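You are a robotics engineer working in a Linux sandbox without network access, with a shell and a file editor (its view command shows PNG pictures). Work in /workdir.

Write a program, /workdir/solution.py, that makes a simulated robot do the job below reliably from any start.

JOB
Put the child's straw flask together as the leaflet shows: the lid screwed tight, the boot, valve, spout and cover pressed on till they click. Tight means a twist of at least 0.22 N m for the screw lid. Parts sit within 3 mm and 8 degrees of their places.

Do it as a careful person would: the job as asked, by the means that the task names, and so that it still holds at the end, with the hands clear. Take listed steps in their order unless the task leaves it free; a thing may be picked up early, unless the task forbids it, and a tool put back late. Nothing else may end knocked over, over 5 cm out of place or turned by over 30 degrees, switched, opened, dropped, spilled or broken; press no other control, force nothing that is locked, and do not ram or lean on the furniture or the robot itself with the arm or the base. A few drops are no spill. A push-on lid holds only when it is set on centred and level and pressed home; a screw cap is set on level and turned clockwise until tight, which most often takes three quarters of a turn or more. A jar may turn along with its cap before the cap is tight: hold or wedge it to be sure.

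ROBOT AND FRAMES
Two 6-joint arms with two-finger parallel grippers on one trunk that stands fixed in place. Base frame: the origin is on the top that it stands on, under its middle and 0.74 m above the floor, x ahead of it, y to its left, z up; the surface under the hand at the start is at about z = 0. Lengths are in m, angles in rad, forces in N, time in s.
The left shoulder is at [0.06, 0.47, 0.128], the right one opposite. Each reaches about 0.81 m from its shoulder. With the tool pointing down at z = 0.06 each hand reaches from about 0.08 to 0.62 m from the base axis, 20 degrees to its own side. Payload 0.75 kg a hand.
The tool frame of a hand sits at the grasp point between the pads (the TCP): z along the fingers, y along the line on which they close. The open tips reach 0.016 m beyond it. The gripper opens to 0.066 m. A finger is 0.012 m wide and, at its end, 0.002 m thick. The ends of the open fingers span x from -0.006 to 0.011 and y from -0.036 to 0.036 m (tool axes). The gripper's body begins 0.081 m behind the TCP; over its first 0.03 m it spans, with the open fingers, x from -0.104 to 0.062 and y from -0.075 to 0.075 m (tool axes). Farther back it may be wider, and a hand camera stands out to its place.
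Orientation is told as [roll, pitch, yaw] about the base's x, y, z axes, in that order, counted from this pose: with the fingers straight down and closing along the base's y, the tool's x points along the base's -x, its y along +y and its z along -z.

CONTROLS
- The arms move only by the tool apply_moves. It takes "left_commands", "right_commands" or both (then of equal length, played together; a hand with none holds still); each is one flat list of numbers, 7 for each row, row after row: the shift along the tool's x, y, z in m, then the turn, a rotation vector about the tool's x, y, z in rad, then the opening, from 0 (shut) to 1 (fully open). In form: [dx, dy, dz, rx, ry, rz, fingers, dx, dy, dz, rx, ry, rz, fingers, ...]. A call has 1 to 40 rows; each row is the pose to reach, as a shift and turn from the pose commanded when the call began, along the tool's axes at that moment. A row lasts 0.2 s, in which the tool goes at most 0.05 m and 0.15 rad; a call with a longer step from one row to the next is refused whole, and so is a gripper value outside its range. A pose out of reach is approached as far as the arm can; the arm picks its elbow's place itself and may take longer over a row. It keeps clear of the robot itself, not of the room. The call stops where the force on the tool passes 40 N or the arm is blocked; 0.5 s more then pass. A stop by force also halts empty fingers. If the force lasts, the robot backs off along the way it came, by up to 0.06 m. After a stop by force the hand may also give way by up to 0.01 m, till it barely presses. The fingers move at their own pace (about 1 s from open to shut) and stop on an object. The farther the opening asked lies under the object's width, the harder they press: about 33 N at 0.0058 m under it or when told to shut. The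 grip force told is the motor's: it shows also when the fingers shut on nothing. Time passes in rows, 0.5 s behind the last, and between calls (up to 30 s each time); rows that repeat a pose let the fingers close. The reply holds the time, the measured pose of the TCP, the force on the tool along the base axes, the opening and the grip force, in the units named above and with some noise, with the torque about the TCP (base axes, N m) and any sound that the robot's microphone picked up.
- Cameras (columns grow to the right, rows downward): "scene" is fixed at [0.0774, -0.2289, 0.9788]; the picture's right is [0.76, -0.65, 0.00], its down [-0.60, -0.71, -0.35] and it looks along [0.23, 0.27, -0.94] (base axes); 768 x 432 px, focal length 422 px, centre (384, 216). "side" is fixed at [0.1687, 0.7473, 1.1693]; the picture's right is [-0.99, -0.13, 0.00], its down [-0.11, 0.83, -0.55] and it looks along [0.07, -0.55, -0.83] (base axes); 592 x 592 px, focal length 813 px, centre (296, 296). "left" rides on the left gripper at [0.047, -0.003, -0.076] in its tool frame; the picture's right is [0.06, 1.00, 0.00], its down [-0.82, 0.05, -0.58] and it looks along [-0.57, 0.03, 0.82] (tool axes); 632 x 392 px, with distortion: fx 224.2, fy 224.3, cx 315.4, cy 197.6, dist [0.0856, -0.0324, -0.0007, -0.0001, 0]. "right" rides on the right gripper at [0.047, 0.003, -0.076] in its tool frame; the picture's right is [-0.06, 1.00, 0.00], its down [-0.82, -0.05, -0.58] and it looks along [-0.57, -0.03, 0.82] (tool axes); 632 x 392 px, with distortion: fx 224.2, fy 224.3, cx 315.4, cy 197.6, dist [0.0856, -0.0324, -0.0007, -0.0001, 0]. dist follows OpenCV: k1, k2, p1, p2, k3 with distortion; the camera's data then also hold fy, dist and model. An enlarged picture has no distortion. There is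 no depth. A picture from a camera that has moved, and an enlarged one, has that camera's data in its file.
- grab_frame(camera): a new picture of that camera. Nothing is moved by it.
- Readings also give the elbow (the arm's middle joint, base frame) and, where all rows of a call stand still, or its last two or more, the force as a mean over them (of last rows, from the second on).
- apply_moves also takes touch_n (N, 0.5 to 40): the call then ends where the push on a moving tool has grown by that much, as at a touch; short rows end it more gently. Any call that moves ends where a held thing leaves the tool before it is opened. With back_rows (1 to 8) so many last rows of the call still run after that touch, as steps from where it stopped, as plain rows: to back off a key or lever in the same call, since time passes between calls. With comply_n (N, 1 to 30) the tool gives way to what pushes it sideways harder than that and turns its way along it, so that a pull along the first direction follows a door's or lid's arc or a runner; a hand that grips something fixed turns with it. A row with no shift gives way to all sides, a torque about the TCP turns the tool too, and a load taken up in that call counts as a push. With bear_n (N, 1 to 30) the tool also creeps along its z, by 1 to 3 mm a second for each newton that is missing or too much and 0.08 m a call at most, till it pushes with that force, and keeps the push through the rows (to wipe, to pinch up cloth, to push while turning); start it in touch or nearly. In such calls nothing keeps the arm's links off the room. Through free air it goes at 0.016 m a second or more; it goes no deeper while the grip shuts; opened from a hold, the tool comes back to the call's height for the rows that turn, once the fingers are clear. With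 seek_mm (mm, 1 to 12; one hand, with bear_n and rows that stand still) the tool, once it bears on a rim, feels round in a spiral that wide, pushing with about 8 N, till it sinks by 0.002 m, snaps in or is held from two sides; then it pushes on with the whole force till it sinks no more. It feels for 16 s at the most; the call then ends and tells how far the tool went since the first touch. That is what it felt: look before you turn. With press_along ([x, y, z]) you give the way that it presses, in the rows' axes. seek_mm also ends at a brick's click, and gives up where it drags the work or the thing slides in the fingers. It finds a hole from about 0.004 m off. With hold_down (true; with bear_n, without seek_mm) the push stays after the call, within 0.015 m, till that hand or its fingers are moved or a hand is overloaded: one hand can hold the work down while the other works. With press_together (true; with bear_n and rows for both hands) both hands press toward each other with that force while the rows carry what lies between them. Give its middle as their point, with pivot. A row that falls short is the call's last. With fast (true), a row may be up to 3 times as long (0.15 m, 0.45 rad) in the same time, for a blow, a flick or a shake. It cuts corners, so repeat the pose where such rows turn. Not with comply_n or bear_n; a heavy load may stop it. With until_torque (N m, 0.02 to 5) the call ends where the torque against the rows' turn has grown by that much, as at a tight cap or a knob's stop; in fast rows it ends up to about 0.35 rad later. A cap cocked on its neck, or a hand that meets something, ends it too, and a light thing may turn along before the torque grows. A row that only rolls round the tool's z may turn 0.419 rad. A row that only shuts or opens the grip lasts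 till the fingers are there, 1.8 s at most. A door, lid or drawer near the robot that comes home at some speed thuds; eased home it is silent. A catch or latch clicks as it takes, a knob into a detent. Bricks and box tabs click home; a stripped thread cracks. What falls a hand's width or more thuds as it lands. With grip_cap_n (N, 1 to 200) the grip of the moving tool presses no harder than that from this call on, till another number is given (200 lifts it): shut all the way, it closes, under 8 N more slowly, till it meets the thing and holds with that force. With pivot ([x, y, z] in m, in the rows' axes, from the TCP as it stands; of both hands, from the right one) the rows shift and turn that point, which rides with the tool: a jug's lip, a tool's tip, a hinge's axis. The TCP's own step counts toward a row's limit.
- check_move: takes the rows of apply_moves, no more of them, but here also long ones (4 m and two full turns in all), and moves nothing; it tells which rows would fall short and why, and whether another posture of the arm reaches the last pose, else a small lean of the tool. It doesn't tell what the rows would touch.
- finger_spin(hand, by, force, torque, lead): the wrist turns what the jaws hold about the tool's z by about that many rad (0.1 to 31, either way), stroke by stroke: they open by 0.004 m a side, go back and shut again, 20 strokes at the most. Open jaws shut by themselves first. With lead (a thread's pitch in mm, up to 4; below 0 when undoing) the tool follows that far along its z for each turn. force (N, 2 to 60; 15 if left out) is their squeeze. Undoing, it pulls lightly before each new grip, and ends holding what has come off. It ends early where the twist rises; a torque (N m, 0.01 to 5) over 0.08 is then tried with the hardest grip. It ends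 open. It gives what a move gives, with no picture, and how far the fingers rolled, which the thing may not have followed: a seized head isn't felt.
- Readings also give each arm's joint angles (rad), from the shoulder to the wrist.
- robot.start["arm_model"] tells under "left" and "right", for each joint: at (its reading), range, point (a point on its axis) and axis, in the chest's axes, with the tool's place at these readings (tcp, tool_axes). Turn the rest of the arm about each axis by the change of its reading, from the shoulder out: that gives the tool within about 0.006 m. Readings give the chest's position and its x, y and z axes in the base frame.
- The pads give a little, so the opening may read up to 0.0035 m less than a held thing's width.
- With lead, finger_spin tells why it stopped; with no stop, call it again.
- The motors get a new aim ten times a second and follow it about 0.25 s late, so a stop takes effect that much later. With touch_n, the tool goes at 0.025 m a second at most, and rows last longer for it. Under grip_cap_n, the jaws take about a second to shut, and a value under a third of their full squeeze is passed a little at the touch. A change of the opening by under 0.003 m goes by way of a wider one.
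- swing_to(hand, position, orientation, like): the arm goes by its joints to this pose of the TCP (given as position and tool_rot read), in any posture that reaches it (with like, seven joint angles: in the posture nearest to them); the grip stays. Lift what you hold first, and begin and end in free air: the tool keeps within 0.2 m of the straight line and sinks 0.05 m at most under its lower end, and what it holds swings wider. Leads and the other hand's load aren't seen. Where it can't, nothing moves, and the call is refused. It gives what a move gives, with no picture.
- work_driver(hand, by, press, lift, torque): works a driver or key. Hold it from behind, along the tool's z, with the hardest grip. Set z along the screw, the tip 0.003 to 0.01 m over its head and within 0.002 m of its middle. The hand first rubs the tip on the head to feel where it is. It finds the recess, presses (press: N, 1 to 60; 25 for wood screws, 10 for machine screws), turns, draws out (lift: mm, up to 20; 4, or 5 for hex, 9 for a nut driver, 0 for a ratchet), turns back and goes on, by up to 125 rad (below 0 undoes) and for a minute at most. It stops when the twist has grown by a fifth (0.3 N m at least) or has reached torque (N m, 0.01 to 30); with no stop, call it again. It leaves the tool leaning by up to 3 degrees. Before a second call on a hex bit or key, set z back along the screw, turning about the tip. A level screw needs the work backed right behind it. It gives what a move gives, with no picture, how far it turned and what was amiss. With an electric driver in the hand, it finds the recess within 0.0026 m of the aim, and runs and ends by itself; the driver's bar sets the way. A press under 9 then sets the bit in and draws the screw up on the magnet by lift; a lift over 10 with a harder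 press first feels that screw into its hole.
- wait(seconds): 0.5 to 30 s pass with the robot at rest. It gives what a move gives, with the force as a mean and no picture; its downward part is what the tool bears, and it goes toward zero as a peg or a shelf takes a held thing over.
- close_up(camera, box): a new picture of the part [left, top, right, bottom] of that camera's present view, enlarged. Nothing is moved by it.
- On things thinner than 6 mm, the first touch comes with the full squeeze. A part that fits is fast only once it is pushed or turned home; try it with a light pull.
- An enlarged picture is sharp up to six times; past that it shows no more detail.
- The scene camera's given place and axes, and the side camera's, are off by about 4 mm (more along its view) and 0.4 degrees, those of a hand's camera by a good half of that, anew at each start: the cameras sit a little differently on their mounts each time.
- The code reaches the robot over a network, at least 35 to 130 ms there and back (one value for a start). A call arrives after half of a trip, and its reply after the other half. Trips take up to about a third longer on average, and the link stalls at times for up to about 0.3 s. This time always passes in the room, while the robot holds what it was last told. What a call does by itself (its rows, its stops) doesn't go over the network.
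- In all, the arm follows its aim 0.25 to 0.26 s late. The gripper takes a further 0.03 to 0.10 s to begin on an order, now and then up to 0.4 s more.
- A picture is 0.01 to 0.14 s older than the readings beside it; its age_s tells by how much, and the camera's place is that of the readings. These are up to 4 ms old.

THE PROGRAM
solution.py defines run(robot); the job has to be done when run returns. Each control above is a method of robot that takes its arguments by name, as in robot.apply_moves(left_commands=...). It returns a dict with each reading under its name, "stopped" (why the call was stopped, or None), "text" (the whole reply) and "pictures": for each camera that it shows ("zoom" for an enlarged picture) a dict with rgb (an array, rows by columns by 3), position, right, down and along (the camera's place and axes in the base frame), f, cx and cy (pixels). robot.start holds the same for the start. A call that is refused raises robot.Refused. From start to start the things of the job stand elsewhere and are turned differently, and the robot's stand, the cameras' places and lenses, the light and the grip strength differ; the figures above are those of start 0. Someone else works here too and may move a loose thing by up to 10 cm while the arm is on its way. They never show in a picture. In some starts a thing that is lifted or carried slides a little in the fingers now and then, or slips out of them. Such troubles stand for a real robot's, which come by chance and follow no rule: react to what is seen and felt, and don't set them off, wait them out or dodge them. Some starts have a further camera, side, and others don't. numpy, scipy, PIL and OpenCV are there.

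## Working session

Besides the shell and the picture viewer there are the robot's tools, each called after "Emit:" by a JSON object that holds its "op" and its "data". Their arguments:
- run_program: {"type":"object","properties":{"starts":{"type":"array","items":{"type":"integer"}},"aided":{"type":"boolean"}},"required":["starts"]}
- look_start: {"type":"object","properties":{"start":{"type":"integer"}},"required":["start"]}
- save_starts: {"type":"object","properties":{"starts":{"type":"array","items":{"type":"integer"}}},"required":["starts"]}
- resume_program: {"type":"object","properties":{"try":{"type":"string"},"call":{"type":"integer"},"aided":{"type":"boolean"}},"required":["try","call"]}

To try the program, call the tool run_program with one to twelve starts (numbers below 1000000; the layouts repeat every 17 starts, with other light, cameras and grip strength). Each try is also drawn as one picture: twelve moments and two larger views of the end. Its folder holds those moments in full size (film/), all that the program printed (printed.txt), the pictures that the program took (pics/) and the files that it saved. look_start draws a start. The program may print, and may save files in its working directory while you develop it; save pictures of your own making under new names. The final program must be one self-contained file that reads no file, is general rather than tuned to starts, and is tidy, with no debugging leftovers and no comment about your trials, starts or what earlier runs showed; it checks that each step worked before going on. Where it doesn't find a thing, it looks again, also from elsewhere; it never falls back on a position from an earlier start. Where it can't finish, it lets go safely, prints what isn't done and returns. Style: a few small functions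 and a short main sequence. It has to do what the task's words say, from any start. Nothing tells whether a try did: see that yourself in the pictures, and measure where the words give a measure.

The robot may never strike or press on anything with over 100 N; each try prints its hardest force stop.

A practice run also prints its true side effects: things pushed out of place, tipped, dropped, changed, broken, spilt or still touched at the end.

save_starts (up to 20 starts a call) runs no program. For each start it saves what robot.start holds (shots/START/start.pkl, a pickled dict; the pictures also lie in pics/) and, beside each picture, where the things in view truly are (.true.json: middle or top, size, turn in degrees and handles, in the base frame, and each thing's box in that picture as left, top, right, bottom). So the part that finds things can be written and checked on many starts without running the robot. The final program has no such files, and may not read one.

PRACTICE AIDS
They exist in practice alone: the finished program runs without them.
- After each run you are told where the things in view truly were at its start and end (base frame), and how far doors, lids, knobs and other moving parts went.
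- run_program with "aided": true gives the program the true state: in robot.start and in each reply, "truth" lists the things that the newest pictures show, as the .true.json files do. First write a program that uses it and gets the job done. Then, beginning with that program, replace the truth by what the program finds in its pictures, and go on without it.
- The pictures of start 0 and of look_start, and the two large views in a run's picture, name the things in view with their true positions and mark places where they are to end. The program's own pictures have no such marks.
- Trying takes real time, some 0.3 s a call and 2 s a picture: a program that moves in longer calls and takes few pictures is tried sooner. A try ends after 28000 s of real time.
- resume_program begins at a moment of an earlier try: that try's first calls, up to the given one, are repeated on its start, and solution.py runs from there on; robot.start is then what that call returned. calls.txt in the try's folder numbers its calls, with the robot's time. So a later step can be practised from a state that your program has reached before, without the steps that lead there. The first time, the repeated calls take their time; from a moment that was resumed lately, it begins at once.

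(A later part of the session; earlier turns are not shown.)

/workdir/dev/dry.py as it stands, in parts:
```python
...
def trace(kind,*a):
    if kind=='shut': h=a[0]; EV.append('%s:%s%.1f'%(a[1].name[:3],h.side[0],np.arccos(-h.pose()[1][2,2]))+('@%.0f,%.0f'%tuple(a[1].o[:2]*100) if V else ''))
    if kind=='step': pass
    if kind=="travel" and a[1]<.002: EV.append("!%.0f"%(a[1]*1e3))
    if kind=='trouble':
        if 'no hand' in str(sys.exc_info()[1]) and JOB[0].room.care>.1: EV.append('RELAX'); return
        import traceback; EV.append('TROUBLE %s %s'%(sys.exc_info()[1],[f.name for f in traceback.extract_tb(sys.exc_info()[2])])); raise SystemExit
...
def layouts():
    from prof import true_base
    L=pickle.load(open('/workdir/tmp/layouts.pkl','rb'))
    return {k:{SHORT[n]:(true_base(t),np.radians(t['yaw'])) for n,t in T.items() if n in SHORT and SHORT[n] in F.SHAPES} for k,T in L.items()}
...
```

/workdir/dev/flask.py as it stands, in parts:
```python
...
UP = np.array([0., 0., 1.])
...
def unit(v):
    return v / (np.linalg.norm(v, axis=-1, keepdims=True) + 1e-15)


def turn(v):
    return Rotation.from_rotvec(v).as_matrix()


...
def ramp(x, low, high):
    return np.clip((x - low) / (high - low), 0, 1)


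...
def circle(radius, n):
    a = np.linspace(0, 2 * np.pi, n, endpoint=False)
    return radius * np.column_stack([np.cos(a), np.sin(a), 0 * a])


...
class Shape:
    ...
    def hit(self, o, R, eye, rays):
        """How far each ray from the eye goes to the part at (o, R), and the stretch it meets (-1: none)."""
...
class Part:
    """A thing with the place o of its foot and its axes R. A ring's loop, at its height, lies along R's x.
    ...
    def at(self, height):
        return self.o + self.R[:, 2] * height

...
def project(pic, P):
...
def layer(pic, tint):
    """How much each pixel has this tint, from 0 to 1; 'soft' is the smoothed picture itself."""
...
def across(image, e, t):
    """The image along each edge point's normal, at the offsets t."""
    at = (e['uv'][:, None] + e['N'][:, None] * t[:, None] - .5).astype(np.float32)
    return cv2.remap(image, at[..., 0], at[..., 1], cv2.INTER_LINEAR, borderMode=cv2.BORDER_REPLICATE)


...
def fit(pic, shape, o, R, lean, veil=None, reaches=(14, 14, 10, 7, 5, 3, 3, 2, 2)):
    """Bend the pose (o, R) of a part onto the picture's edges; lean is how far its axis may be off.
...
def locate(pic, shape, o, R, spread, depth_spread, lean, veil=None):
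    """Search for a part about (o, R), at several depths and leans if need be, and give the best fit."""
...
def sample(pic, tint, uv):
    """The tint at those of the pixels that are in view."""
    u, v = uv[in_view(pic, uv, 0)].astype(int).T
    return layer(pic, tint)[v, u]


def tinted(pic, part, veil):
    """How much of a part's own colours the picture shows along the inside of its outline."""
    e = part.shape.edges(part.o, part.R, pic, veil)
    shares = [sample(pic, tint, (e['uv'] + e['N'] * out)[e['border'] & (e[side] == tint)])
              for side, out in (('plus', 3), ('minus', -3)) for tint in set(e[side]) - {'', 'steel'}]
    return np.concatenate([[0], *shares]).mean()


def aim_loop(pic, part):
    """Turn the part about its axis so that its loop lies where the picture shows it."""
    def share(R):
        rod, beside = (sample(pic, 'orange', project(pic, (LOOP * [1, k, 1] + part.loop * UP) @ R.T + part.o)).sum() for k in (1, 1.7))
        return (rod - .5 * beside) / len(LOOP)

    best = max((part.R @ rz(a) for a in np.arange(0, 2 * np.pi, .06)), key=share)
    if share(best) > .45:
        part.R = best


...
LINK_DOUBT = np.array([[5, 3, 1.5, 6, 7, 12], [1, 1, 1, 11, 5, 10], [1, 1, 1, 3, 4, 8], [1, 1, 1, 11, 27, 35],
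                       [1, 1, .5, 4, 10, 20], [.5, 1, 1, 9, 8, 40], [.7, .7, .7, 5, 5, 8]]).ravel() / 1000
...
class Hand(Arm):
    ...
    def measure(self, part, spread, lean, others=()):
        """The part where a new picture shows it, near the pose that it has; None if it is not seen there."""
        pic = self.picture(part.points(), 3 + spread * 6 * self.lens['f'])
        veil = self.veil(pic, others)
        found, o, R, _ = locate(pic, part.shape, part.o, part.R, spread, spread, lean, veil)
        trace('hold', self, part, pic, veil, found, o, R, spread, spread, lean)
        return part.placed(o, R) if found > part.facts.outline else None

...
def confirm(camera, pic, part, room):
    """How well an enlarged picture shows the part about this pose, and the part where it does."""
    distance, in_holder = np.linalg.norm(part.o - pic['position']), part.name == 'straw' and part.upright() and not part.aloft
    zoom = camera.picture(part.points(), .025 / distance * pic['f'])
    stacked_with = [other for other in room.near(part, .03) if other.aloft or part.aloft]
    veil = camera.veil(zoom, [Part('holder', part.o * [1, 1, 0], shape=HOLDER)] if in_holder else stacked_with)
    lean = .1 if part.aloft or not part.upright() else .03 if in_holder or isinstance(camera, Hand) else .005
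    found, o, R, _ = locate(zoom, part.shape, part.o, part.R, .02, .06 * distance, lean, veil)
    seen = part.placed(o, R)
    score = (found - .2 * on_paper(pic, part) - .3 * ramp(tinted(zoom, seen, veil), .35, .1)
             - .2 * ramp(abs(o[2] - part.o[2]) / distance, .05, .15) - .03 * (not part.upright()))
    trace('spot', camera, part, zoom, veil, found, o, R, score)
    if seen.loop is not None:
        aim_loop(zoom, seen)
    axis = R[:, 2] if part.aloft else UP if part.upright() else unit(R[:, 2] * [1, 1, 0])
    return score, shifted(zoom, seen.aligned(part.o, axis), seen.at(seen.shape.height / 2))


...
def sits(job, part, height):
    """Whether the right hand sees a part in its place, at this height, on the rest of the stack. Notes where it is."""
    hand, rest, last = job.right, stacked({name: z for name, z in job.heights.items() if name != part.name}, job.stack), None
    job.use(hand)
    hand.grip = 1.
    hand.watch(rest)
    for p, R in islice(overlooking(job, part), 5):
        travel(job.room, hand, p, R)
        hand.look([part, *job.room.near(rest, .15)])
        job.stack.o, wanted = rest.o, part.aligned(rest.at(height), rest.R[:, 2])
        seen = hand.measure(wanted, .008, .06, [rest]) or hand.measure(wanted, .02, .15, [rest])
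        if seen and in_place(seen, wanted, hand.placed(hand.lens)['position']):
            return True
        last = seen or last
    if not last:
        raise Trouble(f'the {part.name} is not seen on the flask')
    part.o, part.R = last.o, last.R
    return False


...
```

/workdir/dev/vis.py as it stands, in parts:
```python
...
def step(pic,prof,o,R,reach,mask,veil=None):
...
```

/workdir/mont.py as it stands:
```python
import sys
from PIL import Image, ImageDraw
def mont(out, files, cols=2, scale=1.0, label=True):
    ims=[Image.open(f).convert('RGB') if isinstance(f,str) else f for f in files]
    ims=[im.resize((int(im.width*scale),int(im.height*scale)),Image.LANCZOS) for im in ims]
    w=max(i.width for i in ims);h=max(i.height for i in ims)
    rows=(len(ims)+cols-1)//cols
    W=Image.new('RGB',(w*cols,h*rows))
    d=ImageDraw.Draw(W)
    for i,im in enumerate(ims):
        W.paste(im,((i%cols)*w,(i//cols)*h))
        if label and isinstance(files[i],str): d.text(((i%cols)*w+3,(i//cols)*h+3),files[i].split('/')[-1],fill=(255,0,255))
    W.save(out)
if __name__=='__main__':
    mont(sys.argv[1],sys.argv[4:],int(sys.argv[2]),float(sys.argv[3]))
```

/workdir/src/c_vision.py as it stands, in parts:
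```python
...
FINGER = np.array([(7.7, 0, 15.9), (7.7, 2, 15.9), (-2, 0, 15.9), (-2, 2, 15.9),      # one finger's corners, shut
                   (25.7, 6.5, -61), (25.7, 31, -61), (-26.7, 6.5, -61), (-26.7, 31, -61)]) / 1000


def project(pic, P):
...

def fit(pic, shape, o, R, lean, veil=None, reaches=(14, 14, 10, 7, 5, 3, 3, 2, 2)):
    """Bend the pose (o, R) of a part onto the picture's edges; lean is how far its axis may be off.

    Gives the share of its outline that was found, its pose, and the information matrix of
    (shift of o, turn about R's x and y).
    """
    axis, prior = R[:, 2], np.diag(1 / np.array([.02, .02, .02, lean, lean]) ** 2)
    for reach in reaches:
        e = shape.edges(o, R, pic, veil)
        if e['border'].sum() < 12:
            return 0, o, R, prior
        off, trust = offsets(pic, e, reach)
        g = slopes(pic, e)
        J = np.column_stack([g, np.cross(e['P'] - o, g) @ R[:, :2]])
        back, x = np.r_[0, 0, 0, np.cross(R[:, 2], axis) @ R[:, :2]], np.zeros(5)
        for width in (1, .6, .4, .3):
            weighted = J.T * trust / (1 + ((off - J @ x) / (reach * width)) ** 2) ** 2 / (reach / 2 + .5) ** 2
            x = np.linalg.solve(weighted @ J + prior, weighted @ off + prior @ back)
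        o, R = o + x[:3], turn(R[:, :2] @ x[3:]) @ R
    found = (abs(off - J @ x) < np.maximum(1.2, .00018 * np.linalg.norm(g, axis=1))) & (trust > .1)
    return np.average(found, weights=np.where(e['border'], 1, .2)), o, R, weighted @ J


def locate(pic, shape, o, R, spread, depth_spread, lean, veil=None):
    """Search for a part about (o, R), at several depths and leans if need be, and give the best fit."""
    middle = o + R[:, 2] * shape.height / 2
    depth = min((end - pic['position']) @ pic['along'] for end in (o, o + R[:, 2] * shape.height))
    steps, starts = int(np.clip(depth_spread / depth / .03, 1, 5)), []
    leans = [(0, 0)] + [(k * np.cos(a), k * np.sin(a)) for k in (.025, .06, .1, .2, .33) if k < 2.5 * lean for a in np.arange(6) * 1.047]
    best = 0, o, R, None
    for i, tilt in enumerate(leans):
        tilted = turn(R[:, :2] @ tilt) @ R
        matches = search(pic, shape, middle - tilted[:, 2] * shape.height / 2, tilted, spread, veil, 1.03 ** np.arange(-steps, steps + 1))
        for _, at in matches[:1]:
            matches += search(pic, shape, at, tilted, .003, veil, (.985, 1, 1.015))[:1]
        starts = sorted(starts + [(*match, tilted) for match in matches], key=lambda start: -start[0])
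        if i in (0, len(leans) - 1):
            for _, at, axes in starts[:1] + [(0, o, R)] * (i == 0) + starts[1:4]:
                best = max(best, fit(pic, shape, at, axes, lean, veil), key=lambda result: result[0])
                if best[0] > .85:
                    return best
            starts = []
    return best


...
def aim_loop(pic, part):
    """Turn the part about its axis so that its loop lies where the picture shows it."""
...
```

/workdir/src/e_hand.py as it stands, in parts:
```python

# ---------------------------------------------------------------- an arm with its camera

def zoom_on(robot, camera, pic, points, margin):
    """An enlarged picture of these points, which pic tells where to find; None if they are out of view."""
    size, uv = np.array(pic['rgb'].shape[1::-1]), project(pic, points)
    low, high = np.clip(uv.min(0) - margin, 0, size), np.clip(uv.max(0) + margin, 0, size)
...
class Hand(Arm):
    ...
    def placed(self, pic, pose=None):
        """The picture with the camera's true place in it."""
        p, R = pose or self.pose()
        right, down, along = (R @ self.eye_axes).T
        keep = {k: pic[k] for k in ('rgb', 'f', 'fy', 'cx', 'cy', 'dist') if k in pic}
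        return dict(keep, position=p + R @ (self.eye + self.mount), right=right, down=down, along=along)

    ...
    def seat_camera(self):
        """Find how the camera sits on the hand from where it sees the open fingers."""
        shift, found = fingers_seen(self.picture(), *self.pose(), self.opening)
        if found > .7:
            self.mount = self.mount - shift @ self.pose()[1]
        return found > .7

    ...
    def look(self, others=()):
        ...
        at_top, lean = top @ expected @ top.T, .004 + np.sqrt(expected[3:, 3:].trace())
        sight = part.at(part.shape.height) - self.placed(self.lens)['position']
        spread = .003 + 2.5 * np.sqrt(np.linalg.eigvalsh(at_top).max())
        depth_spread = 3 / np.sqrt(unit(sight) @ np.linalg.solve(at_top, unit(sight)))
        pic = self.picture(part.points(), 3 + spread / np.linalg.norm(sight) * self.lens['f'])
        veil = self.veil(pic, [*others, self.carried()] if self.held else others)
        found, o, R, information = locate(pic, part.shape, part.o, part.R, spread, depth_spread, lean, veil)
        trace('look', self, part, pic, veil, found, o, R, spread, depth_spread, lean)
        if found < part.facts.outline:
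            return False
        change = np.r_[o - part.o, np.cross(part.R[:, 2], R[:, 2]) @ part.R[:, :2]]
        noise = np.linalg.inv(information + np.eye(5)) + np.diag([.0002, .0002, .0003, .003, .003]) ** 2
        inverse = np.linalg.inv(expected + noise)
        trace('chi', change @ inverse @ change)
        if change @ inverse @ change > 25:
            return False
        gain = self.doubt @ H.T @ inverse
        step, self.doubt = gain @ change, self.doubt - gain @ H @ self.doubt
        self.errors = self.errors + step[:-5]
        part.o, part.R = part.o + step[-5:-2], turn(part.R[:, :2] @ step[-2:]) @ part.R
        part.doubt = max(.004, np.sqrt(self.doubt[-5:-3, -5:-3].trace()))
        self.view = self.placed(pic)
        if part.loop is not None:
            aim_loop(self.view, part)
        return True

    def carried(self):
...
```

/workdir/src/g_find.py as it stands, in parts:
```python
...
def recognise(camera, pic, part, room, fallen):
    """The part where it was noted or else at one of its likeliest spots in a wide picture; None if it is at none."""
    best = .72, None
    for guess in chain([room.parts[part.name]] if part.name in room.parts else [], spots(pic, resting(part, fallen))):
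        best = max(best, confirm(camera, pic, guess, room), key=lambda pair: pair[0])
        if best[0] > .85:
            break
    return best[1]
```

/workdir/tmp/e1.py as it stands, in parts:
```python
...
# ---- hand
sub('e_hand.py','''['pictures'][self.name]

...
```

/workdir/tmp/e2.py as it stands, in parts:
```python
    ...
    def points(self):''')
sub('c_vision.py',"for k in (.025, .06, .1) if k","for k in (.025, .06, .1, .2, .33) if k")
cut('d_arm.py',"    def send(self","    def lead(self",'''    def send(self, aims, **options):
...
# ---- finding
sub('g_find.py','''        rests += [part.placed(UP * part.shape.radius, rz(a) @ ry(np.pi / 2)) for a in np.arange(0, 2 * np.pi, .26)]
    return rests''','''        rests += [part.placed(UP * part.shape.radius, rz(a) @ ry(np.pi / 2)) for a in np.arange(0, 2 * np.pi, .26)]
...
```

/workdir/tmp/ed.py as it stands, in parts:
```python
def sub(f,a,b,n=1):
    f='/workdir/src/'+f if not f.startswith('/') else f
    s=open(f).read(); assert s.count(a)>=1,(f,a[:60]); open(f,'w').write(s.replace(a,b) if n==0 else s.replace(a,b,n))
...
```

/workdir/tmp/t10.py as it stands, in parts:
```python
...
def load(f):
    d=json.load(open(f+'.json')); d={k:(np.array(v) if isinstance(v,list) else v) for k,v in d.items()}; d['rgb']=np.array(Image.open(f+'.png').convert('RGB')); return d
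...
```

```bash
cd /workdir && export OMP_NUM_THREADS=1 OPENBLAS_NUM_THREADS=1 && ls runs/0{28,29,30,31}_*/v/*.pkl | wc -l && cat > tmp/g2.py <<'E'
"""oracle fits for the saved hard pictures"""
import sys,pickle,time,glob; sys.path.insert(0,'/workdir/dev')
import numpy as np, flask as F
from multiprocessing import Pool
def one(f):
    rng=np.random.default_rng(0)
    try: pic,shape,o,R,spread,ds,lean,veil=pickle.load(open(f,'rb'))
    except Exception as e: return f,None
    res=F.locate(pic,shape,o,R,spread,ds,lean,veil); eye=pic['position']; out=[res]
    for i in range(24):
        b=max(out,key=lambda r:r[0]) if i%3 else res
        top=b[1]+b[2][:,2]*shape.height
        Rr=F.turn(np.r_[rng.normal(0,.03,2),0])@(R if i%2 else b[2]); tp=eye+(top-eye)*rng.uniform(.9,1.06)
        out.append(F.fit(pic,shape,tp-Rr[:,2]*shape.height,Rr,max(lean,.03),veil,[(7,5,3,3,2,2),(4,3,3,2,2,2)][i%4>1]))
    b=max(out,key=lambda r:r[0])
    return f,(res[:3],b[:3],shape.height,shape.radius)
if __name__=='__main__':
    fs=sorted(glob.glob('runs/02[89]_*/v/*.pkl')+glob.glob('runs/03[01]_*/v/*.pkl'))
    fs=[f for f in fs if not('start127' in f and int(f[-7:-4])>114)]
    with Pool(2) as p: D=dict(p.map(one,fs,4))
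    pickle.dump(D,open('tmp/oracle.pkl','wb'))
    for f,d in D.items():
        if d and d[1][0]>d[0][0]+.05 and d[1][0]>.6: print(f[5:-4],'h%.0f r%.0f %.2f -> %.2f'%(d[2]*1e3,d[3]*1e3,d[0][0],d[1][0]),((d[1][1]+d[1][2][:,2]*d[2]-d[0][1]-d[0][2][:,2]*d[2])*1e3).round(1),(np.cross(d[0][2][:,2],d[1][2][:,2])[:2]*1e3).round(0))
    print(len(D),sum(d is None for d in D.values()))
E
time python3 tmp/g2.py
```

```text
378
028_start101/v/075 h130 r7 0.23 -> 0.73 [11.4  6.6 35.2] [-42.   6.]
028_start102/v/082 h12 r6 0.74 -> 0.80 [ 0.1 -1.4  0.9] [-25. -13.]
028_start102/v/085 h12 r6 0.73 -> 0.81 [ 0.1 -0.8  0.6] [-23.   5.]
028_start105/v/029 h12 r21 0.73 -> 0.96 [0.6 0.6 1.3] [18. 35.]
029_start10/v/065 h144 r31 0.59 -> 0.86 [ 0.8 -0.7  4.3] [ -8. -16.]
029_start103/v/044 h12 r21 0.74 -> 0.83 [-0.5 -1.3  1.3] [16. -0.]
029_start103/v/065 h124 r31 0.65 -> 0.85 [ 0.8 -2.6 10.5] [-34. -15.]
029_start11/v/069 h130 r7 0.00 -> 0.82 [-2.7 -2.   1.6] [21. 12.]
029_start11/v/070 h130 r7 0.00 -> 0.87 [-3.9 -2.7  3.1] [ 63. -90.]
029_start11/v/072 h130 r7 0.00 -> 0.79 [ 0.4 -2.2  3. ] [-28. -24.]
029_start11/v/073 h130 r7 0.00 -> 0.85 [ 0.6 -2.7  0.4] [57. -9.]
029_start110/v/040 h12 r21 0.73 -> 0.86 [-0.1 -1.1  1.6] [-14.  18.]
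029_start110/v/047 h124 r31 0.72 -> 0.83 [ 1.1  2.  -6. ] [-26.  10.]
029_start110/v/049 h124 r31 0.70 -> 0.89 [ 0.9  0.1 -2. ] [-5. 16.]
029_start13/v/041 h12 r21 0.69 -> 0.75 [ 0.1  0.4 -0.6] [ 19. -12.]
029_start14/v/046 h124 r31 0.53 -> 0.63 [ 0.1 -0.2  0.4] [-5.  2.]
029_start14/v/064 h144 r31 0.55 -> 0.75 [ 2.6 -1.8  9.6] [2. 1.]
029_start4/v/088 h151 r31 0.74 -> 0.84 [ 0.5 -0.6  1.4] [1. 3.]
029_start6/v/029 h120 r31 0.56 -> 0.75 [-1.8 -4.6  7.7] [ 0. -8.]
029_start6/v/060 h144 r31 0.62 -> 0.81 [ 2.9 -1.2 11.7] [-2. -6.]
029_start6/v/079 h151 r31 0.74 -> 0.81 [-0.   0.   0.1] [-2. -0.]
031_start120/v/083 h120 r31 0.64 -> 0.81 [ 4.9 -2.1  8.2] [-5.  3.]
031_start121/v/019 h116 r28 0.68 -> 0.74 [ 9.3 -0.8 23.4] [ 31. -32.]
031_start121/v/020 h116 r28 0.67 -> 0.89 [0.7 0.6 3.6] [-53.  26.]
031_start121/v/022 h116 r28 0.49 -> 0.69 [-0.3  0.8  6.3] [  1. -15.]
031_start121/v/023 h116 r28 0.49 -> 0.91 [ 4.5  0.2 14.9] [-22.  16.]
031_start121/v/042 h116 r28 0.48 -> 0.92 [ 5.   0.5 17.2] [-51.  -2.]
031_start121/v/043 h116 r28 0.69 -> 0.92 [-0.3 -0.1  1.3] [-41.  17.]
031_start121/v/045 h116 r28 0.54 -> 0.70 [-0.3  0.7  6.1] [17. -4.]
031_start121/v/065 h116 r28 0.54 -> 0.83 [2.  1.  9.9] [-39. -12.]
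031_start121/v/066 h116 r28 0.64 -> 0.93 [-0.3 -0.1  1.2] [-41.  18.]
031_start121/v/068 h116 r28 0.46 -> 0.75 [ 1.3  0.5 11.4] [-43. -22.]
031_start121/v/089 h116 r28 0.68 -> 0.94 [-0.3 -0.1  1.1] [-38.  18.]
031_start121/v/091 h116 r28 0.49 -> 0.77 [ 1.4  0.5 11.2] [-46. -25.]
031_start121/v/092 h116 r28 0.53 -> 0.61 [ 3.8  0.1 12.6] [16. 54.]
031_start121/v/111 h116 r28 0.51 -> 0.92 [ 4.9  0.3 17.1] [-16.   5.]
031_start121/v/131 h116 r28 0.55 -> 0.81 [ 2.1  0.9 10.3] [-45. -17.]
031_start121/v/132 h116 r28 0.67 -> 0.94 [-0.3 -0.2  1.3] [-40.  16.]
031_start121/v/134 h116 r28 0.51 -> 0.75 [-0.2  0.9  6.3] [-5. -5.]
031_start121/v/154 h116 r28 0.54 -> 0.89 [ 4.6 -0.2 16.7] [-11.   4.]
031_start121/v/176 h116 r28 0.51 -> 0.85 [2.  0.9 9.9] [-39. -14.]
031_start122/v/117 h144 r31 0.69 -> 0.77 [ 0.1 -0.   0.7] [-11.  23.]
031_start123/v/074 h124 r31 0.59 -> 0.73 [-2.5 -5.3 14.9] [ 4. -9.]
031_start125/v/044 h10 r28 0.59 -> 0.86 [-0.6 -1.  -0.6] [ 274. -175.]
031_start125/v/048 h10 r28 0.54 -> 0.61 [ 1.9 -1.3  3.4] [-75. -29.]
031_start125/v/054 h10 r28 0.69 -> 0.86 [-0.4 -0.5 -1.3] [155. -78.]
031_start125/v/055 h10 r28 0.75 -> 0.82 [-1.5 -2.5 -0.3] [150. -87.]
031_start125/v/056 h10 r28 0.64 -> 0.90 [-1.3 -1.9 -1.3] [149. -92.]
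031_start125/v/061 h120 r31 0.73 -> 0.88 [-0.2 -0.3  0.7] [-22.   6.]
031_start125/v/070 h12 r21 0.68 -> 0.75 [-0.3 -1.5  1.4] [ 4. 18.]
031_start126/v/034 h120 r31 0.65 -> 0.83 [ 4.5 -1.4  7.4] [-5. -0.]
031_start126/v/040 h12 r21 0.74 -> 0.86 [ 0.  -1.7  1.3] [38.  2.]
031_start126/v/042 h12 r21 0.69 -> 0.81 [ 0.2 -1.1  1.4] [-3. 25.]
031_start126/v/049 h12 r21 0.74 -> 0.85 [ 0.3 -0.8  1.2] [-14.  22.]
031_start126/v/078 h124 r31 0.69 -> 0.85 [ 0.2  0.7 -0.8] [-21.   8.]
031_start127/v/087 h144 r31 0.67 -> 0.83 [ 0.4 -0.4  2.8] [-26. -17.]
031_start128/v/056 h12 r21 0.67 -> 0.80 [ 0.   0.  -0.8] [   5. -122.]
031_start128/v/061 h12 r21 0.65 -> 0.74 [-0.  -0.1 -0.9] [  -8. -106.]
031_start128/v/063 h12 r21 0.66 -> 0.82 [ 0.2 -0.3 -0.6] [196.  98.]
031_start129/v/061 h124 r31 0.64 -> 0.80 [ 0.6  1.6 -2.4] [-31.  12.]
031_start129/v/068 h124 r31 0.67 -> 0.78 [ 0.8  1.6 -4.1] [-17.   9.]
031_start130/v/031 h120 r31 0.64 -> 0.79 [-0.1 -0.3  0.4] [-20.   2.]
031_start130/v/043 h12 r21 0.72 -> 0.78 [-0.2 -0.9  1.4] [-12.  15.]
031_start130/v/060 h38 r28 0.58 -> 0.93 [ 4.4 -2.1 19.5] [-3. 10.]
031_start130/v/074 h124 r31 0.73 -> 0.83 [ 1.   0.9 -2.5] [-17.  16.]
031_start130/v/091 h151 r31 0.63 -> 0.86 [ 1.5 -1.   2.8] [ 5. -2.]
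031_start131/v/094 h130 r7 0.68 -> 0.88 [ 0.1 -0.2  0.1] [ 25. -10.]
031_start131/v/099 h130 r7 0.67 -> 0.82 [ 2.8  4.7 -7.4] [-127.   35.]
031_start131/v/101 h130 r7 0.75 -> 0.83 [-0.4 -0.2  0.4] [74. -1.]
031_start131/v/104 h130 r7 0.52 -> 0.66 [  4.7   3.9 -16.2] [-16.  37.]
031_start131/v/105 h130 r7 0.68 -> 0.95 [ 1.8  0.7 -5.6] [-151.  -87.]
031_start131/v/107 h130 r7 0.00 -> 0.78 [ 0.7 -0.4 -5.7] [40. 13.]
359 89ls: cannot access 'runs/030_*/v/*.pkl': No such file or directory

real	4m19.849s
user	8m31.287s
sys	0m0.777s
```

```bash
cd /workdir && export OMP_NUM_THREADS=1 OPENBLAS_NUM_THREADS=1 && cat > tmp/g3.py <<'E'
import sys,pickle,time,glob; sys.path.insert(0,'/workdir/dev')
import numpy as np, flask as F
from flask import *
from multiprocessing import Pool
D=pickle.load(open('tmp/oracle.pkl','rb')); fs=[f for f,d in D.items() if d and d[1][0]>.7]
off0,fit0,loc0=F.offsets,F.fit,F.locate
def offsets1(pic, e, reach):
    t = np.arange(-1.5 * reach - 1, 1.5 * reach + 1.01, .5)
    im = across(layer(pic, 'soft'), e, t)
    edge = np.linalg.norm(np.gradient(im, t, axis=1), axis=2) / np.sqrt(im.mean((1, 2)) + 10)[:, None]
    gain = np.exp(-.5 * (t / reach) ** 2) * np.ones_like(edge)
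    for tint in set(e['plus']) | set(e['minus']):
        rise, way = np.gradient(across(layer(pic, tint), e, t), t, axis=1), (1. * (e['plus'] == tint) - (e['minus'] == tint))[:, None]
        gain *= (1 + 20 * np.clip(rise*way, 0, .15) * (reach > 3))/(1+20*np.clip(abs(rise),0,.15)*(rise*way<=0)*(reach>3))
    peaks = (edge[:, 1:-1] >= edge[:, :-2]) & (edge[:, 1:-1] >= edge[:, 2:])
    k, i = np.argmax((np.sqrt(edge) * gain)[:, 1:-1] * peaks, 1) + 1, np.arange(len(edge))
    a, b, c = edge[i, k - 1], edge[i, k], edge[i, k + 1]
    return (t[k] + np.clip(.25 * (a - c) / np.minimum(a - 2 * b + c, -1e-9), -.5, .5),
            ramp(b, .2, 1) * peaks[i, k - 1] * np.where(e['border'], 1, .4))
def polish(pic,shape,best,lean,veil,reaches,rounds=2,d=(.93,.97,1.03),k=.025):
    eye=pic['position']
    for _ in range(rounds):
        before=best[0]
        for depth,tilt in [(x,(0,0)) for x in d]+[(1,t[:2]) for t in circle(k,4)]:
            if best[0]>.85: return best
            _,o,R,_=best; top=eye+(o+R[:,2]*shape.height-eye)*depth; R=turn(R[:,:2]@tilt)@R
            best=max(best,F.fit(pic,shape,top-R[:,2]*shape.height,R,lean,veil,reaches),key=lambda r:r[0])
        if best[0]<before+.03: break
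    return best
def one(a):
    f,v=a
    pic,shape,o,R,spread,ds,lean,veil=pickle.load(open(f,'rb'))
    F.offsets=offsets1 if 'p' in v else off0
    F.fit.__defaults__=(None,(7,5,3,3,2,2) if 's' in v else (10,7,5,3,3,2,2) if 'm' in v else (14, 14, 10, 7, 5, 3, 3, 2, 2))
    t=time.process_time()
    r=F.locate(pic,shape,o,R,spread,ds,lean,veil)
    if 'P' in v and r[0]>.4: r=polish(pic,shape,r,lean,veil,(4,3,3,2,2,2))
    if 'Q' in v and r[0]>.4: r=polish(pic,shape,r,max(lean,.03),veil,(4,3,3,2,2,2))
    return r[0],time.process_time()-t
if __name__=='__main__':
    orc=np.array([D[f][1][0] for f in fs]); print(len(fs),orc.mean())
    for v in sys.argv[1:]:
        with Pool(2) as p: r=np.array(p.map(one,[(f,v) for f in fs],4))
        print(v,'mean %.3f'%r[:,0].mean(),'gap>.05:',(orc-r[:,0]>.05).sum(),'gap>.12:',(orc-r[:,0]>.12).sum(),'better',(r[:,0]-orc>.03).sum(),'t %.2f'%r[:,1].mean(),flush=True)
        pickle.dump(dict(zip(fs,r[:,0])),open('tmp/var_%s.pkl'%v,'wb'))
E
time python3 tmp/g3.py 0 p s m ps P Q
```

```text
147 0.7815796640181725
0 mean 0.667 gap>.05: 67 gap>.12: 49 better 0 t 1.09
p mean 0.692 gap>.05: 49 gap>.12: 33 better 3 t 0.94
s mean 0.710 gap>.05: 38 gap>.12: 27 better 5 t 0.71
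m mean 0.703 gap>.05: 42 gap>.12: 31 better 3 t 0.80
ps mean 0.711 gap>.05: 38 gap>.12: 28 better 6 t 0.71
P mean 0.738 gap>.05: 20 gap>.12: 14 better 12 t 1.25
Q mean 0.745 gap>.05: 17 gap>.12: 11 better 10 t 1.23
real	8m25.883s
user	16m27.886s
sys	0m4.330s
```

```bash
cd /workdir && export OMP_NUM_THREADS=1 OPENBLAS_NUM_THREADS=1 && python3 - <<'E'
s=open('tmp/g3.py').read()
s=s.replace("    F.offsets=offsets1","""    if 'r' in v:
        rng=np.random.default_rng(sum(map(ord,f))); _,o,R=D[f][1]; top=o+R[:,2]*shape.height*.7; sight=unit(top-pic['position'])
        d=rng.normal(0,spread/3.5,3); d+=sight*(rng.normal(0,ds/3)-d@sight); R=turn(R[:,:2]@rng.normal(0,lean/1.4,2))@R; o=top+d-R[:,2]*shape.height*.7
    F.offsets=offsets1""")
open('tmp/g3.py','w').write(s)
E
time python3 tmp/g3.py sQ psQ r rs rQ rsQ rpsQ
```

```text
147 0.7815796640181725
sQ mean 0.741 gap>.05: 19 gap>.12: 16 better 11 t 0.91
psQ mean 0.743 gap>.05: 18 gap>.12: 15 better 14 t 0.96
r mean 0.705 gap>.05: 49 gap>.12: 29 better 4 t 0.87
rs mean 0.741 gap>.05: 26 gap>.12: 16 better 5 t 0.69
rQ mean 0.751 gap>.05: 14 gap>.12: 11 better 15 t 1.23
rsQ mean 0.765 gap>.05: 12 gap>.12: 7 better 16 t 1.00
rpsQ mean 0.761 gap>.05: 14 gap>.12: 9 better 11 t 0.99
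real	8m20.454s
user	16m14.575s
sys	0m4.007s
```

```bash
cd /workdir && export OMP_NUM_THREADS=1 OPENBLAS_NUM_THREADS=1 && python3 - <<'E'
import sys; sys.path.insert(0,'/workdir/tmp')
from ed import *
sub('c_vision.py',"def fit(pic, shape, o, R, lean, veil=None, reaches=(14, 14, 10, 7, 5, 3, 3, 2, 2)):","def fit(pic, shape, o, R, lean, veil, reaches=(7, 5, 3, 3, 2, 2)):")
sub('c_vision.py','''def locate(pic, shape, o, R, spread, depth_spread, lean, veil=None):''','''def polish(pic, shape, best, lean, veil):
    """A middling fit may have caught the wrong one of two close edges: start again from poses round about it."""
    for depth, tilt in ([(k, (0, 0)) for k in (.93, .97, 1.03)] + [(1, way[:2]) for way in circle(.025, 4)]) * 2:
        found, o, R, _ = best
        if not .4 < found < GOOD_FIT:
            break
        top, R = o + R[:, 2] * shape.height, turn(R[:, :2] @ tilt) @ R
        o = top + (top - pic['position']) * (depth - 1) - R[:, 2] * shape.height
        best = max(best, fit(pic, shape, o, R, max(lean, .03), veil, (4, 3, 3, 2, 2, 2)), key=lambda result: result[0])
    return best


def locate(pic, shape, o, R, spread, depth_spread, lean, veil):''')
sub('c_vision.py','''                if best[0] > .85:
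                    return best
            starts = []
    return best''','''                if best[0] > GOOD_FIT:
                    return best
            starts = []
    return polish(pic, shape, best, lean, veil)''')
sub('c_vision.py','''(-26.7, 31, -61)]) / 1000
''','''(-26.7, 31, -61)]) / 1000
GOOD_FIT = .85                                             # share of a part's outline
''')
sub('g_find.py','if best[0] > .85:','if best[0] > GOOD_FIT:')
sub('e_hand.py','''        change = np.r_[o - part.o, np.cross(part.R[:, 2], R[:, 2]) @ part.R[:, :2]]
        noise = np.linalg.inv(information + np.eye(5)) + np.diag([.0002, .0002, .0003, .003, .003]) ** 2
        inverse = np.linalg.inv(expected + noise)
        trace('chi', change @ inverse @ change)
        if change @ inverse @ change > 25:
            return False
        gain = self.doubt @ H.T @ inverse
        step, self.doubt = gain @ change, self.doubt - gain @ H @ self.doubt
        self.errors = self.errors + step[:-5]
        part.o, part.R = part.o + step[-5:-2], turn(part.R[:, :2] @ step[-2:]) @ part.R
        part.doubt = max(.004, np.sqrt(self.doubt[-5:-3, -5:-3].trace()))
        self.view = self.placed(pic)
        if part.loop is not None:
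            aim_loop(self.view, part)
        return True
''','''        if found < part.facts.outline or not self.learn(H, found, o, R, information):
            return False
        self.view = self.placed(pic)
        if part.loop is not None:
            aim_loop(self.view, part)
        return True

    def learn(self, H, found, o, R, information):
        """Take in a fit of the watched part unless it is too unlikely. A poor fit counts less; a good one may undo what was learnt."""
        part = self.part
        change = np.r_[o - part.o, np.cross(part.R[:, 2], R[:, 2]) @ part.R[:, :2]]
        noise = np.linalg.inv(information + np.eye(5)) + np.diag(FIT_NOISE * (1 + 5 * ramp(found, .8, .6))) ** 2
        for unlearn in (0, .3) if found > .8 else (0,):
            doubt = self.doubt + np.diag(np.r_[LINK_DOUBT, .015, .015, 0, 0, 0] * unlearn) ** 2
            inverse = np.linalg.inv(H @ doubt @ H.T + noise)
            trace('chi', change @ inverse @ change)
            if change @ inverse @ change < 25:
                gain = doubt @ H.T @ inverse
                step, self.doubt = gain @ change, doubt - gain @ H @ doubt
                self.errors = self.errors + step[:-5]
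                part.o, part.R = part.o + step[-5:-2], turn(part.R[:, :2] @ step[-2:]) @ part.R
                part.doubt = max(.004, np.sqrt(self.doubt[-5:-3, -5:-3].trace()))
                return True
        return False
''')
sub('e_hand.py','''        if found < part.facts.outline:
            return False
        if found''','''        if found''')
sub('e_hand.py','''# ---------------------------------------------------------------- an arm with its camera
''','''# ---------------------------------------------------------------- an arm with its camera

FIT_NOISE = np.array([.0002, .0002, .0003, .003, .003])    # of a part's place and lean as seen

''')
E
python3 dev/build.py; sed -n 1,12p src/e_hand.py; grep -l "sits seal" runs/0{29,31}_*/out.txt | while read f; do echo $f $(grep -B1 "sits seal" $f | grep -o "hold#[0-9]* c[0-9]* r seal [0-9.]*" | awk '{print $1,$5}'); done
```

```text
# ---------------------------------------------------------------- an arm with its camera

FIT_NOISE = np.array([.0002, .0002, .0003, .003, .003])    # of a part's place and lean as seen


def zoom_on(robot, camera, pic, points, margin):
    """An enlarged picture of these points, which pic tells where to find; None if they are out of view."""
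    size, uv = np.array(pic['rgb'].shape[1::-1]), project(pic, points)
    low, high = np.clip(uv.min(0) - margin, 0, size), np.clip(uv.max(0) + margin, 0, size)
    if (high - low).min() < 8:
        return None
runs/029_start10/out.txt hold#43 0.85
runs/029_start103/out.txt hold#49 0.87
runs/029_start11/out.txt hold#43 0.75
runs/029_start110/out.txt hold#40 0.73
runs/029_start12/out.txt hold#37 0.75
runs/029_start13/out.txt hold#43 0.78
runs/029_start14/out.txt hold#41 0.75
runs/029_start4/out.txt hold#40 0.77
runs/029_start6/out.txt hold#38 0.70
runs/031_start120/out.txt hold#95 0.81
runs/031_start122/out.txt hold#94 0.64 hold#96 0.68 hold#98 0.70 hold#100 0.68
runs/031_start123/out.txt hold#51 0.76
runs/031_start124/out.txt hold#53 0.78
runs/031_start125/out.txt hold#70 0.68
runs/031_start126/out.txt hold#55 0.79
runs/031_start127/out.txt hold#66 0.78
runs/031_start128/out.txt hold#54 0.76 hold#56 0.67 hold#59 0.76 hold#61 0.65 hold#63 0.66
runs/031_start129/out.txt hold#54 0.77
runs/031_start130/out.txt hold#43 0.72
runs/031_start131/out.txt hold#63 0.75
```

```bash
cd /workdir && rm -f tmp/a.png; python3 mont.py tmp/a.png 4 0.65 runs/031_start122/v/{079,100,094}.jpg runs/031_start125/v/070.jpg runs/031_start130/v/043.jpg runs/029_start6/v/038.jpg runs/029_start110/v/040.jpg runs/031_start128/v/054.jpg
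```

```text
(no output)
```

View /workdir/tmp/a.png

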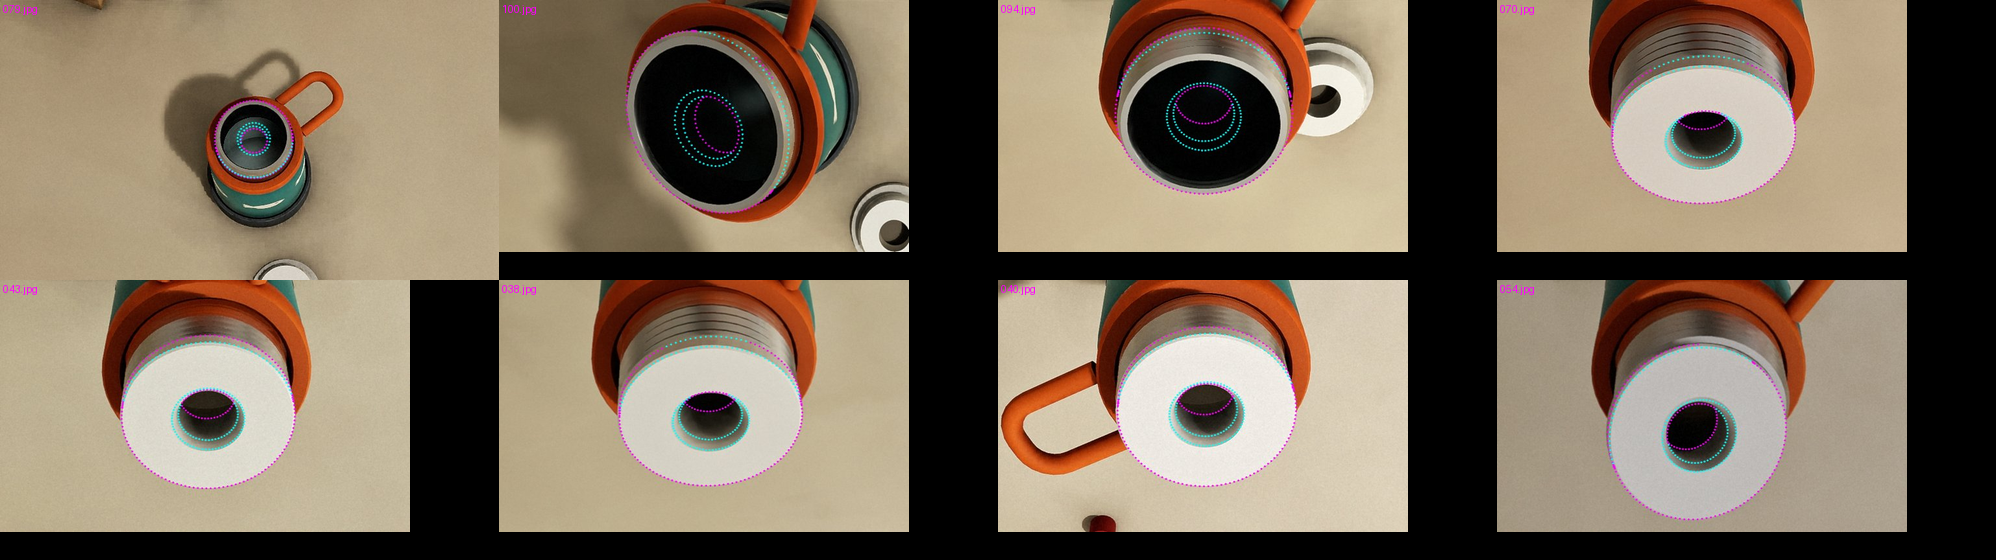

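```bash
cd /workdir && export OMP_NUM_THREADS=1 OPENBLAS_NUM_THREADS=1 && cat > tmp/g4.py <<'E'
import sys,pickle,time,glob,collections; sys.path.insert(0,'/workdir/dev')
import numpy as np, flask as F
from flask import *
def tinted2(pic, part, veil):
    shape, eye = part.shape, pic['position']
    inside = np.vstack([circle(shape.radius * k, 24) + UP * shape.height * h for k in (.3, .5, .7, .9) for h in (.1, .5, .9)])
    rays = unit(inside @ part.R.T + part.o - eye)
    reach, met = shape.hit(part.o, part.R, eye, rays)
    P = eye + rays * reach[:, None]
    tints = np.where(veil(P), '', shape.tints[met])
    return np.concatenate([[0], *(sample(pic, tint, project(pic, P[tints == tint])) for tint in set(tints) - {'', 'steel'})]).mean()
D=pickle.load(open('tmp/oracle.pkl','rb')); G=collections.defaultdict(list)
for f,d in D.items():
    if d and d[1][0]>.65:
        pic,shape,o,R,spread,ds,lean,veil=pickle.load(open(f,'rb')); p=Part('x',d[1][1],d[1][2],shape)
        G['h%.0f r%.0f'%(d[2]*1e3,d[3]*1e3)].append((tinted2(pic,p,veil),tinted(pic,p,veil),f[5:-4].replace('_start',':').replace('/v/','#')))
for k,v in G.items(): v.sort(); print(k,len(v),'med %.2f %.2f'%tuple(np.median([x[:2] for x in v],0)),*['%.2f/%.2f(%s)'%x for x in v[:9 if k=='h12 r21' else 3]])
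E
python3 tmp/g4.py
```

```text
h144 r31 23 med 0.87 0.61 0.21/0.40(029:14#064) 0.28/0.32(029:110#064) 0.33/0.39(031:127#087)
h130 r7 15 med 0.21 0.10 0.00/0.00(028:101#075) 0.00/0.00(031:131#104) 0.00/0.00(031:131#107)
h12 r6 8 med 0.99 0.88 0.92/0.89(028:102#087) 0.94/0.72(028:102#075) 0.99/0.86(028:102#074)
h116 r28 21 med 0.69 0.50 0.46/0.50(031:131#040) 0.55/0.51(031:121#020) 0.63/0.51(031:121#043)
h12 r21 38 med 0.58 0.49 0.10/0.30(031:122#098) 0.10/0.34(031:122#100) 0.11/0.30(031:122#094) 0.13/0.36(031:122#096) 0.24/0.33(028:107#044) 0.24/0.37(029:103#044) 0.32/0.27(031:120#087) 0.33/0.30(031:126#038) 0.49/0.51(028:107#041)
h10 r28 11 med 0.96 0.99 0.92/0.98(029:14#031) 0.93/0.99(031:125#044) 0.94/0.91(029:10#024)
h124 r31 28 med 0.71 0.59 0.41/0.60(031:122#105) 0.49/0.33(031:127#080) 0.50/0.72(031:122#106)
h120 r31 25 med 0.79 0.59 0.55/0.55(031:128#062) 0.60/0.37(031:130#031) 0.64/0.57(031:128#053)
h150 r31 1 med 0.90 0.67 0.90/0.67(029:11#053)
h22 r31 1 med 0.98 0.73 0.98/0.73(029:14#021)
h151 r31 5 med 0.68 0.60 0.38/0.42(029:4#088) 0.41/0.36(031:130#091) 0.68/0.63(029:14#083)
h171 r31 1 med 0.83 0.65 0.83/0.65(031:126#122)
h38 r28 1 med 0.18 0.33 0.18/0.33(031:130#060)
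```

```bash
cd /workdir && export OMP_NUM_THREADS=1 OPENBLAS_NUM_THREADS=1 && python3 - <<'E'
import sys; sys.path.insert(0,'/workdir/tmp')
from ed import *
sub('c_vision.py','''def aim_loop(pic, part):''','''def bare_mouth(pic, part):
    """Whether what passes for the seal is black on top, and so is the flask's open mouth."""
    top = circle(.014, 24) @ part.R.T + part.at(part.shape.height)
    return part.name == 'seal' and sample(pic, 'black', project(pic, top)).sum() > 14


def aim_loop(pic, part):''')
sub('e_hand.py','''        return part.placed(o, R) if found > part.facts.outline else None''','''        seen = part.placed(o, R)
        return seen if found > part.facts.outline and not bare_mouth(pic, seen) else None''')
sub('i_steps.py','''    if not last:
        raise''','''    if not last:
        job.room.parts.pop(part.name, None)
        raise''')
E
python3 dev/build.py; cat > tmp/g5.py <<'E'
import sys,pickle; sys.path.insert(0,'/workdir/dev')
from flask import *
D=pickle.load(open('tmp/oracle.pkl','rb'))
for f,d in D.items():
    if d and d[1][0]>.55 and abs(d[3]-.021)<1e-4:
        pic,shape,o,R,spread,ds,lean,veil=pickle.load(open(f,'rb')); part=Part('seal',d[1][1],d[1][2])
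        print(f[5:-4].replace('_start',':').replace('/v/','#'),'%.0f'%sample(pic,'black',project(pic,circle(.014, 24) @ part.R.T + part.at(part.shape.height))).sum(),end='; ')
E
python3 tmp/g5.py; echo; for s in 120 123; do grep -B12 -A3 "40 N\|settle x1 last \[-23" runs/031_start$s/out.txt | cut -c1-210 | grep -v "spot#"; echo ======; done; cat runs/031_start120/printed.txt | tail -5
```

```text
028:104#116 0; 028:104#117 0; 028:104#120 0; 028:105#029 8; 028:107#040 0; 028:107#041 0; 028:107#044 0; 028:108#034 0; 028:108#037 0; 028:111#033 0; 028:111#034 0; 028:111#037 0; 028:111#038 0; 028:111#042 0; 029:103#044 0; 029:110#040 0; 029:12#037 0; 029:13#038 0; 029:13#041 0; 029:14#036 0; 029:14#041 0; 029:6#036 0; 029:6#038 0; 031:120#087 0; 031:122#094 24; 031:122#096 24; 031:122#098 24; 031:122#100 24; 031:125#070 0; 031:126#038 0; 031:126#040 0; 031:126#042 0; 031:126#049 0; 031:128#035 0; 031:128#056 0; 031:128#061 0; 031:128#063 0; 031:130#043 0; 
======
 look#102 c356 r cover 0.97 [0.1,0.1,-0.0,1.6,-3.0] s4 chi 0.6
  settle x6 last [-0.9,-0.4,-0.1]
 SHUT c362 right cover [265.0,-269.0,0.0] pitch 0.00 q6 -0.0 F[1.9, 1.0, 13.6] T[0.11, 0.45, 0.03] open 54.6 grip 32 snap 
## DROPPED cover c363 [0.2409, -0.2329, 0.237] thud
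the right arm was stopped: the held thing left the tool
!! TROUBLE c364 ['attempt:1825', 'mount:1686', 'set_on:1639', '<genexpr>:1639', 'line_up:1590', 'study:1550', 'hooked:12', 'travel:1011', 'follow:646']
   truth boot(175,-166,0) ring(175,-165,94) seal(175,-166,112) straw(175,-166,21) flask(175,-166,4) lid(175,-166,106) valve(183,-151,137) spout(175,-166,137) cover(453,-482,0)
 look#106 c374 r cover 0.95 [9.2,-0.8,0.8,-4.5,-3.7] s21 chi 2.8
 look#107 c376 r cover 0.96 [-0.2,-0.2,0.4,-2.1,-2.5] s4 chi 1.7
the right arm was stopped: stopped in row 3 (right hand): the force on the tool passed its limit at 40 N (the readings are from after the stop); the commanded pose is now the measured one
  settle x1 last [-23.9,15.2,-34.9]
!! TROUBLE c377 ['attempt:1825', 'mount:1685', 'fetch:1530', 'pick:1451', 'close_on:1443', 'settle:674', 'glide:656', 'follow:646']
   truth boot(175,-166,0) ring(175,-165,94) seal(175,-166,112) straw(175,-166,21) flask(175,-166,4) lid(175,-166,106) valve(183,-151,137) spout(175,-166,137) cover(453,-482,0)
 look#110 c387 r cover 0.98 [7.2,-1.3,-0.3,-2.2,0.5] s20 chi 1.5
the right arm was stopped: stopped in row 10 (right hand): the force on the tool passed its limit at 40 N (the readings are from after the stop); the commanded pose is now the measured one
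!! TROUBLE c388 ['attempt:1825', 'mount:1685', 'fetch:1530', 'pick:1451', 'close_on:1441', 'approach:1422', '<genexpr>:1422', 'glance:1412', 'hooked:12', 'travel:1011', 'follow:646']
   truth boot(175,-166,0) ring(175,-165,94) seal(175,-166,112) straw(175,-166,21) flask(175,-166,4) lid(175,-166,106) valve(183,-151,137) spout(175,-166,137) cover(453,-482,0)
======
```

```bash
cd /workdir && ls runs/031_start123/ runs/031_start123/film; ls runs/031_start123/pics | grep -E "^(36[0-9]|37[0-9])_.*png"; grep -n "stop\|40 N" runs/031_start120/calls.txt | head; grep -h -i "force" runs/031_start120/out.txt | head
```

```text
runs/031_start123/:
calls.txt
ck
film
film.png
log.pkl
out.txt
pics
printed.txt
solution.py
v

runs/031_start123/film:
00_0s.png
01_31s.png
02_63s.png
03_115s.png
04_203s.png
05_267s.png
06_369s.png
07_478s.png
08_566s.png
09_623s.png
10_651s.png
11_704s.png
365_scene.png
367_zoom.png
369_zoom.png
376_zoom.png
377_zoom.png
379_zoom.png
 SHUT c409 right valve [139.0,-213.0,5.0] pitch 0.44 q6 1.6 F[1.9, 0.6, 1.4] T[0.01, 0.06, -0.02] open 11.3 grip 33  stopped in row 1 (right hand): the force on the tool passed its limit 
```

```bash
cd /workdir && rm -f tmp/a.png; python3 mont.py tmp/a.png 2 1 runs/031_start123/pics/365_scene.png runs/031_start123/pics/376_zoom.png; grep -B14 -A12 "SHUT c409" runs/031_start120/out.txt | cut -c1-200 | grep -v "spot#"
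```

```text
 look#136 c398 r valve 0.67 [-3.6,4.6,-3.7,110.8,49.3] s19 look#137 c400 r valve 0.79 [-1.2,5.4,-4.1,-14.4,-6.4] s19 chi 6.4
 look#138 c402 r valve 0.72 [1.7,0.1,-0.9,-32.6,-13.8] s5 look#139 c404 r valve 0.80 [1.5,0.1,-1.8,22.2,9.4] s6 chi 9.4
  settle x5 last [-1.6,-0.5,-1.7]
 SHUT c409 right valve [139.0,-213.0,5.0] pitch 0.44 q6 1.6 F[1.9, 0.6, 1.4] T[0.01, 0.06, -0.02] open 11.3 grip 33  stopped in row 1 (right hand): the force on the tool passed its limit 
 hold#140 c412 r valve 0.89 [-0.2,-1.9,-1.2,-7.3,-7.2] s12
  settle x2 last [-0.4,0.8,1.9]
 look#141 c418 r valve 0.80 [-1.8,-0.3,-4.4,149.6,149.6] s17 chi 13.7
 look#142 c420 r valve 0.79 [-0.9,0.4,-5.6,-31.7,-32.8] s5 chi 34.6
 look#143 c422 r valve 0.39 [-0.6,0.4,-0.9,-16.0,-19.2] s5
the valve is not where it was
!! TROUBLE c428 ['attempt:1825', 'mount:1685', 'fetch:1531', 'make_way:1497', 'move:1488', 'pick:1451', 'close_on:1441', 'approach:1424']
   truth boot(170,-164,0) ring(171,-164,94) seal(170,-163,112) straw(170,-164,21) flask(170,-164,4) lid(170,-164,106) valve(57,-260,-2 TILT90) spout(339,-27,0) cover(197,-279,0)
 look#148 c431 r valve 0.96 [1.1,-0.3,1.0,2.7,-2.7] s34 chi 0.3
```

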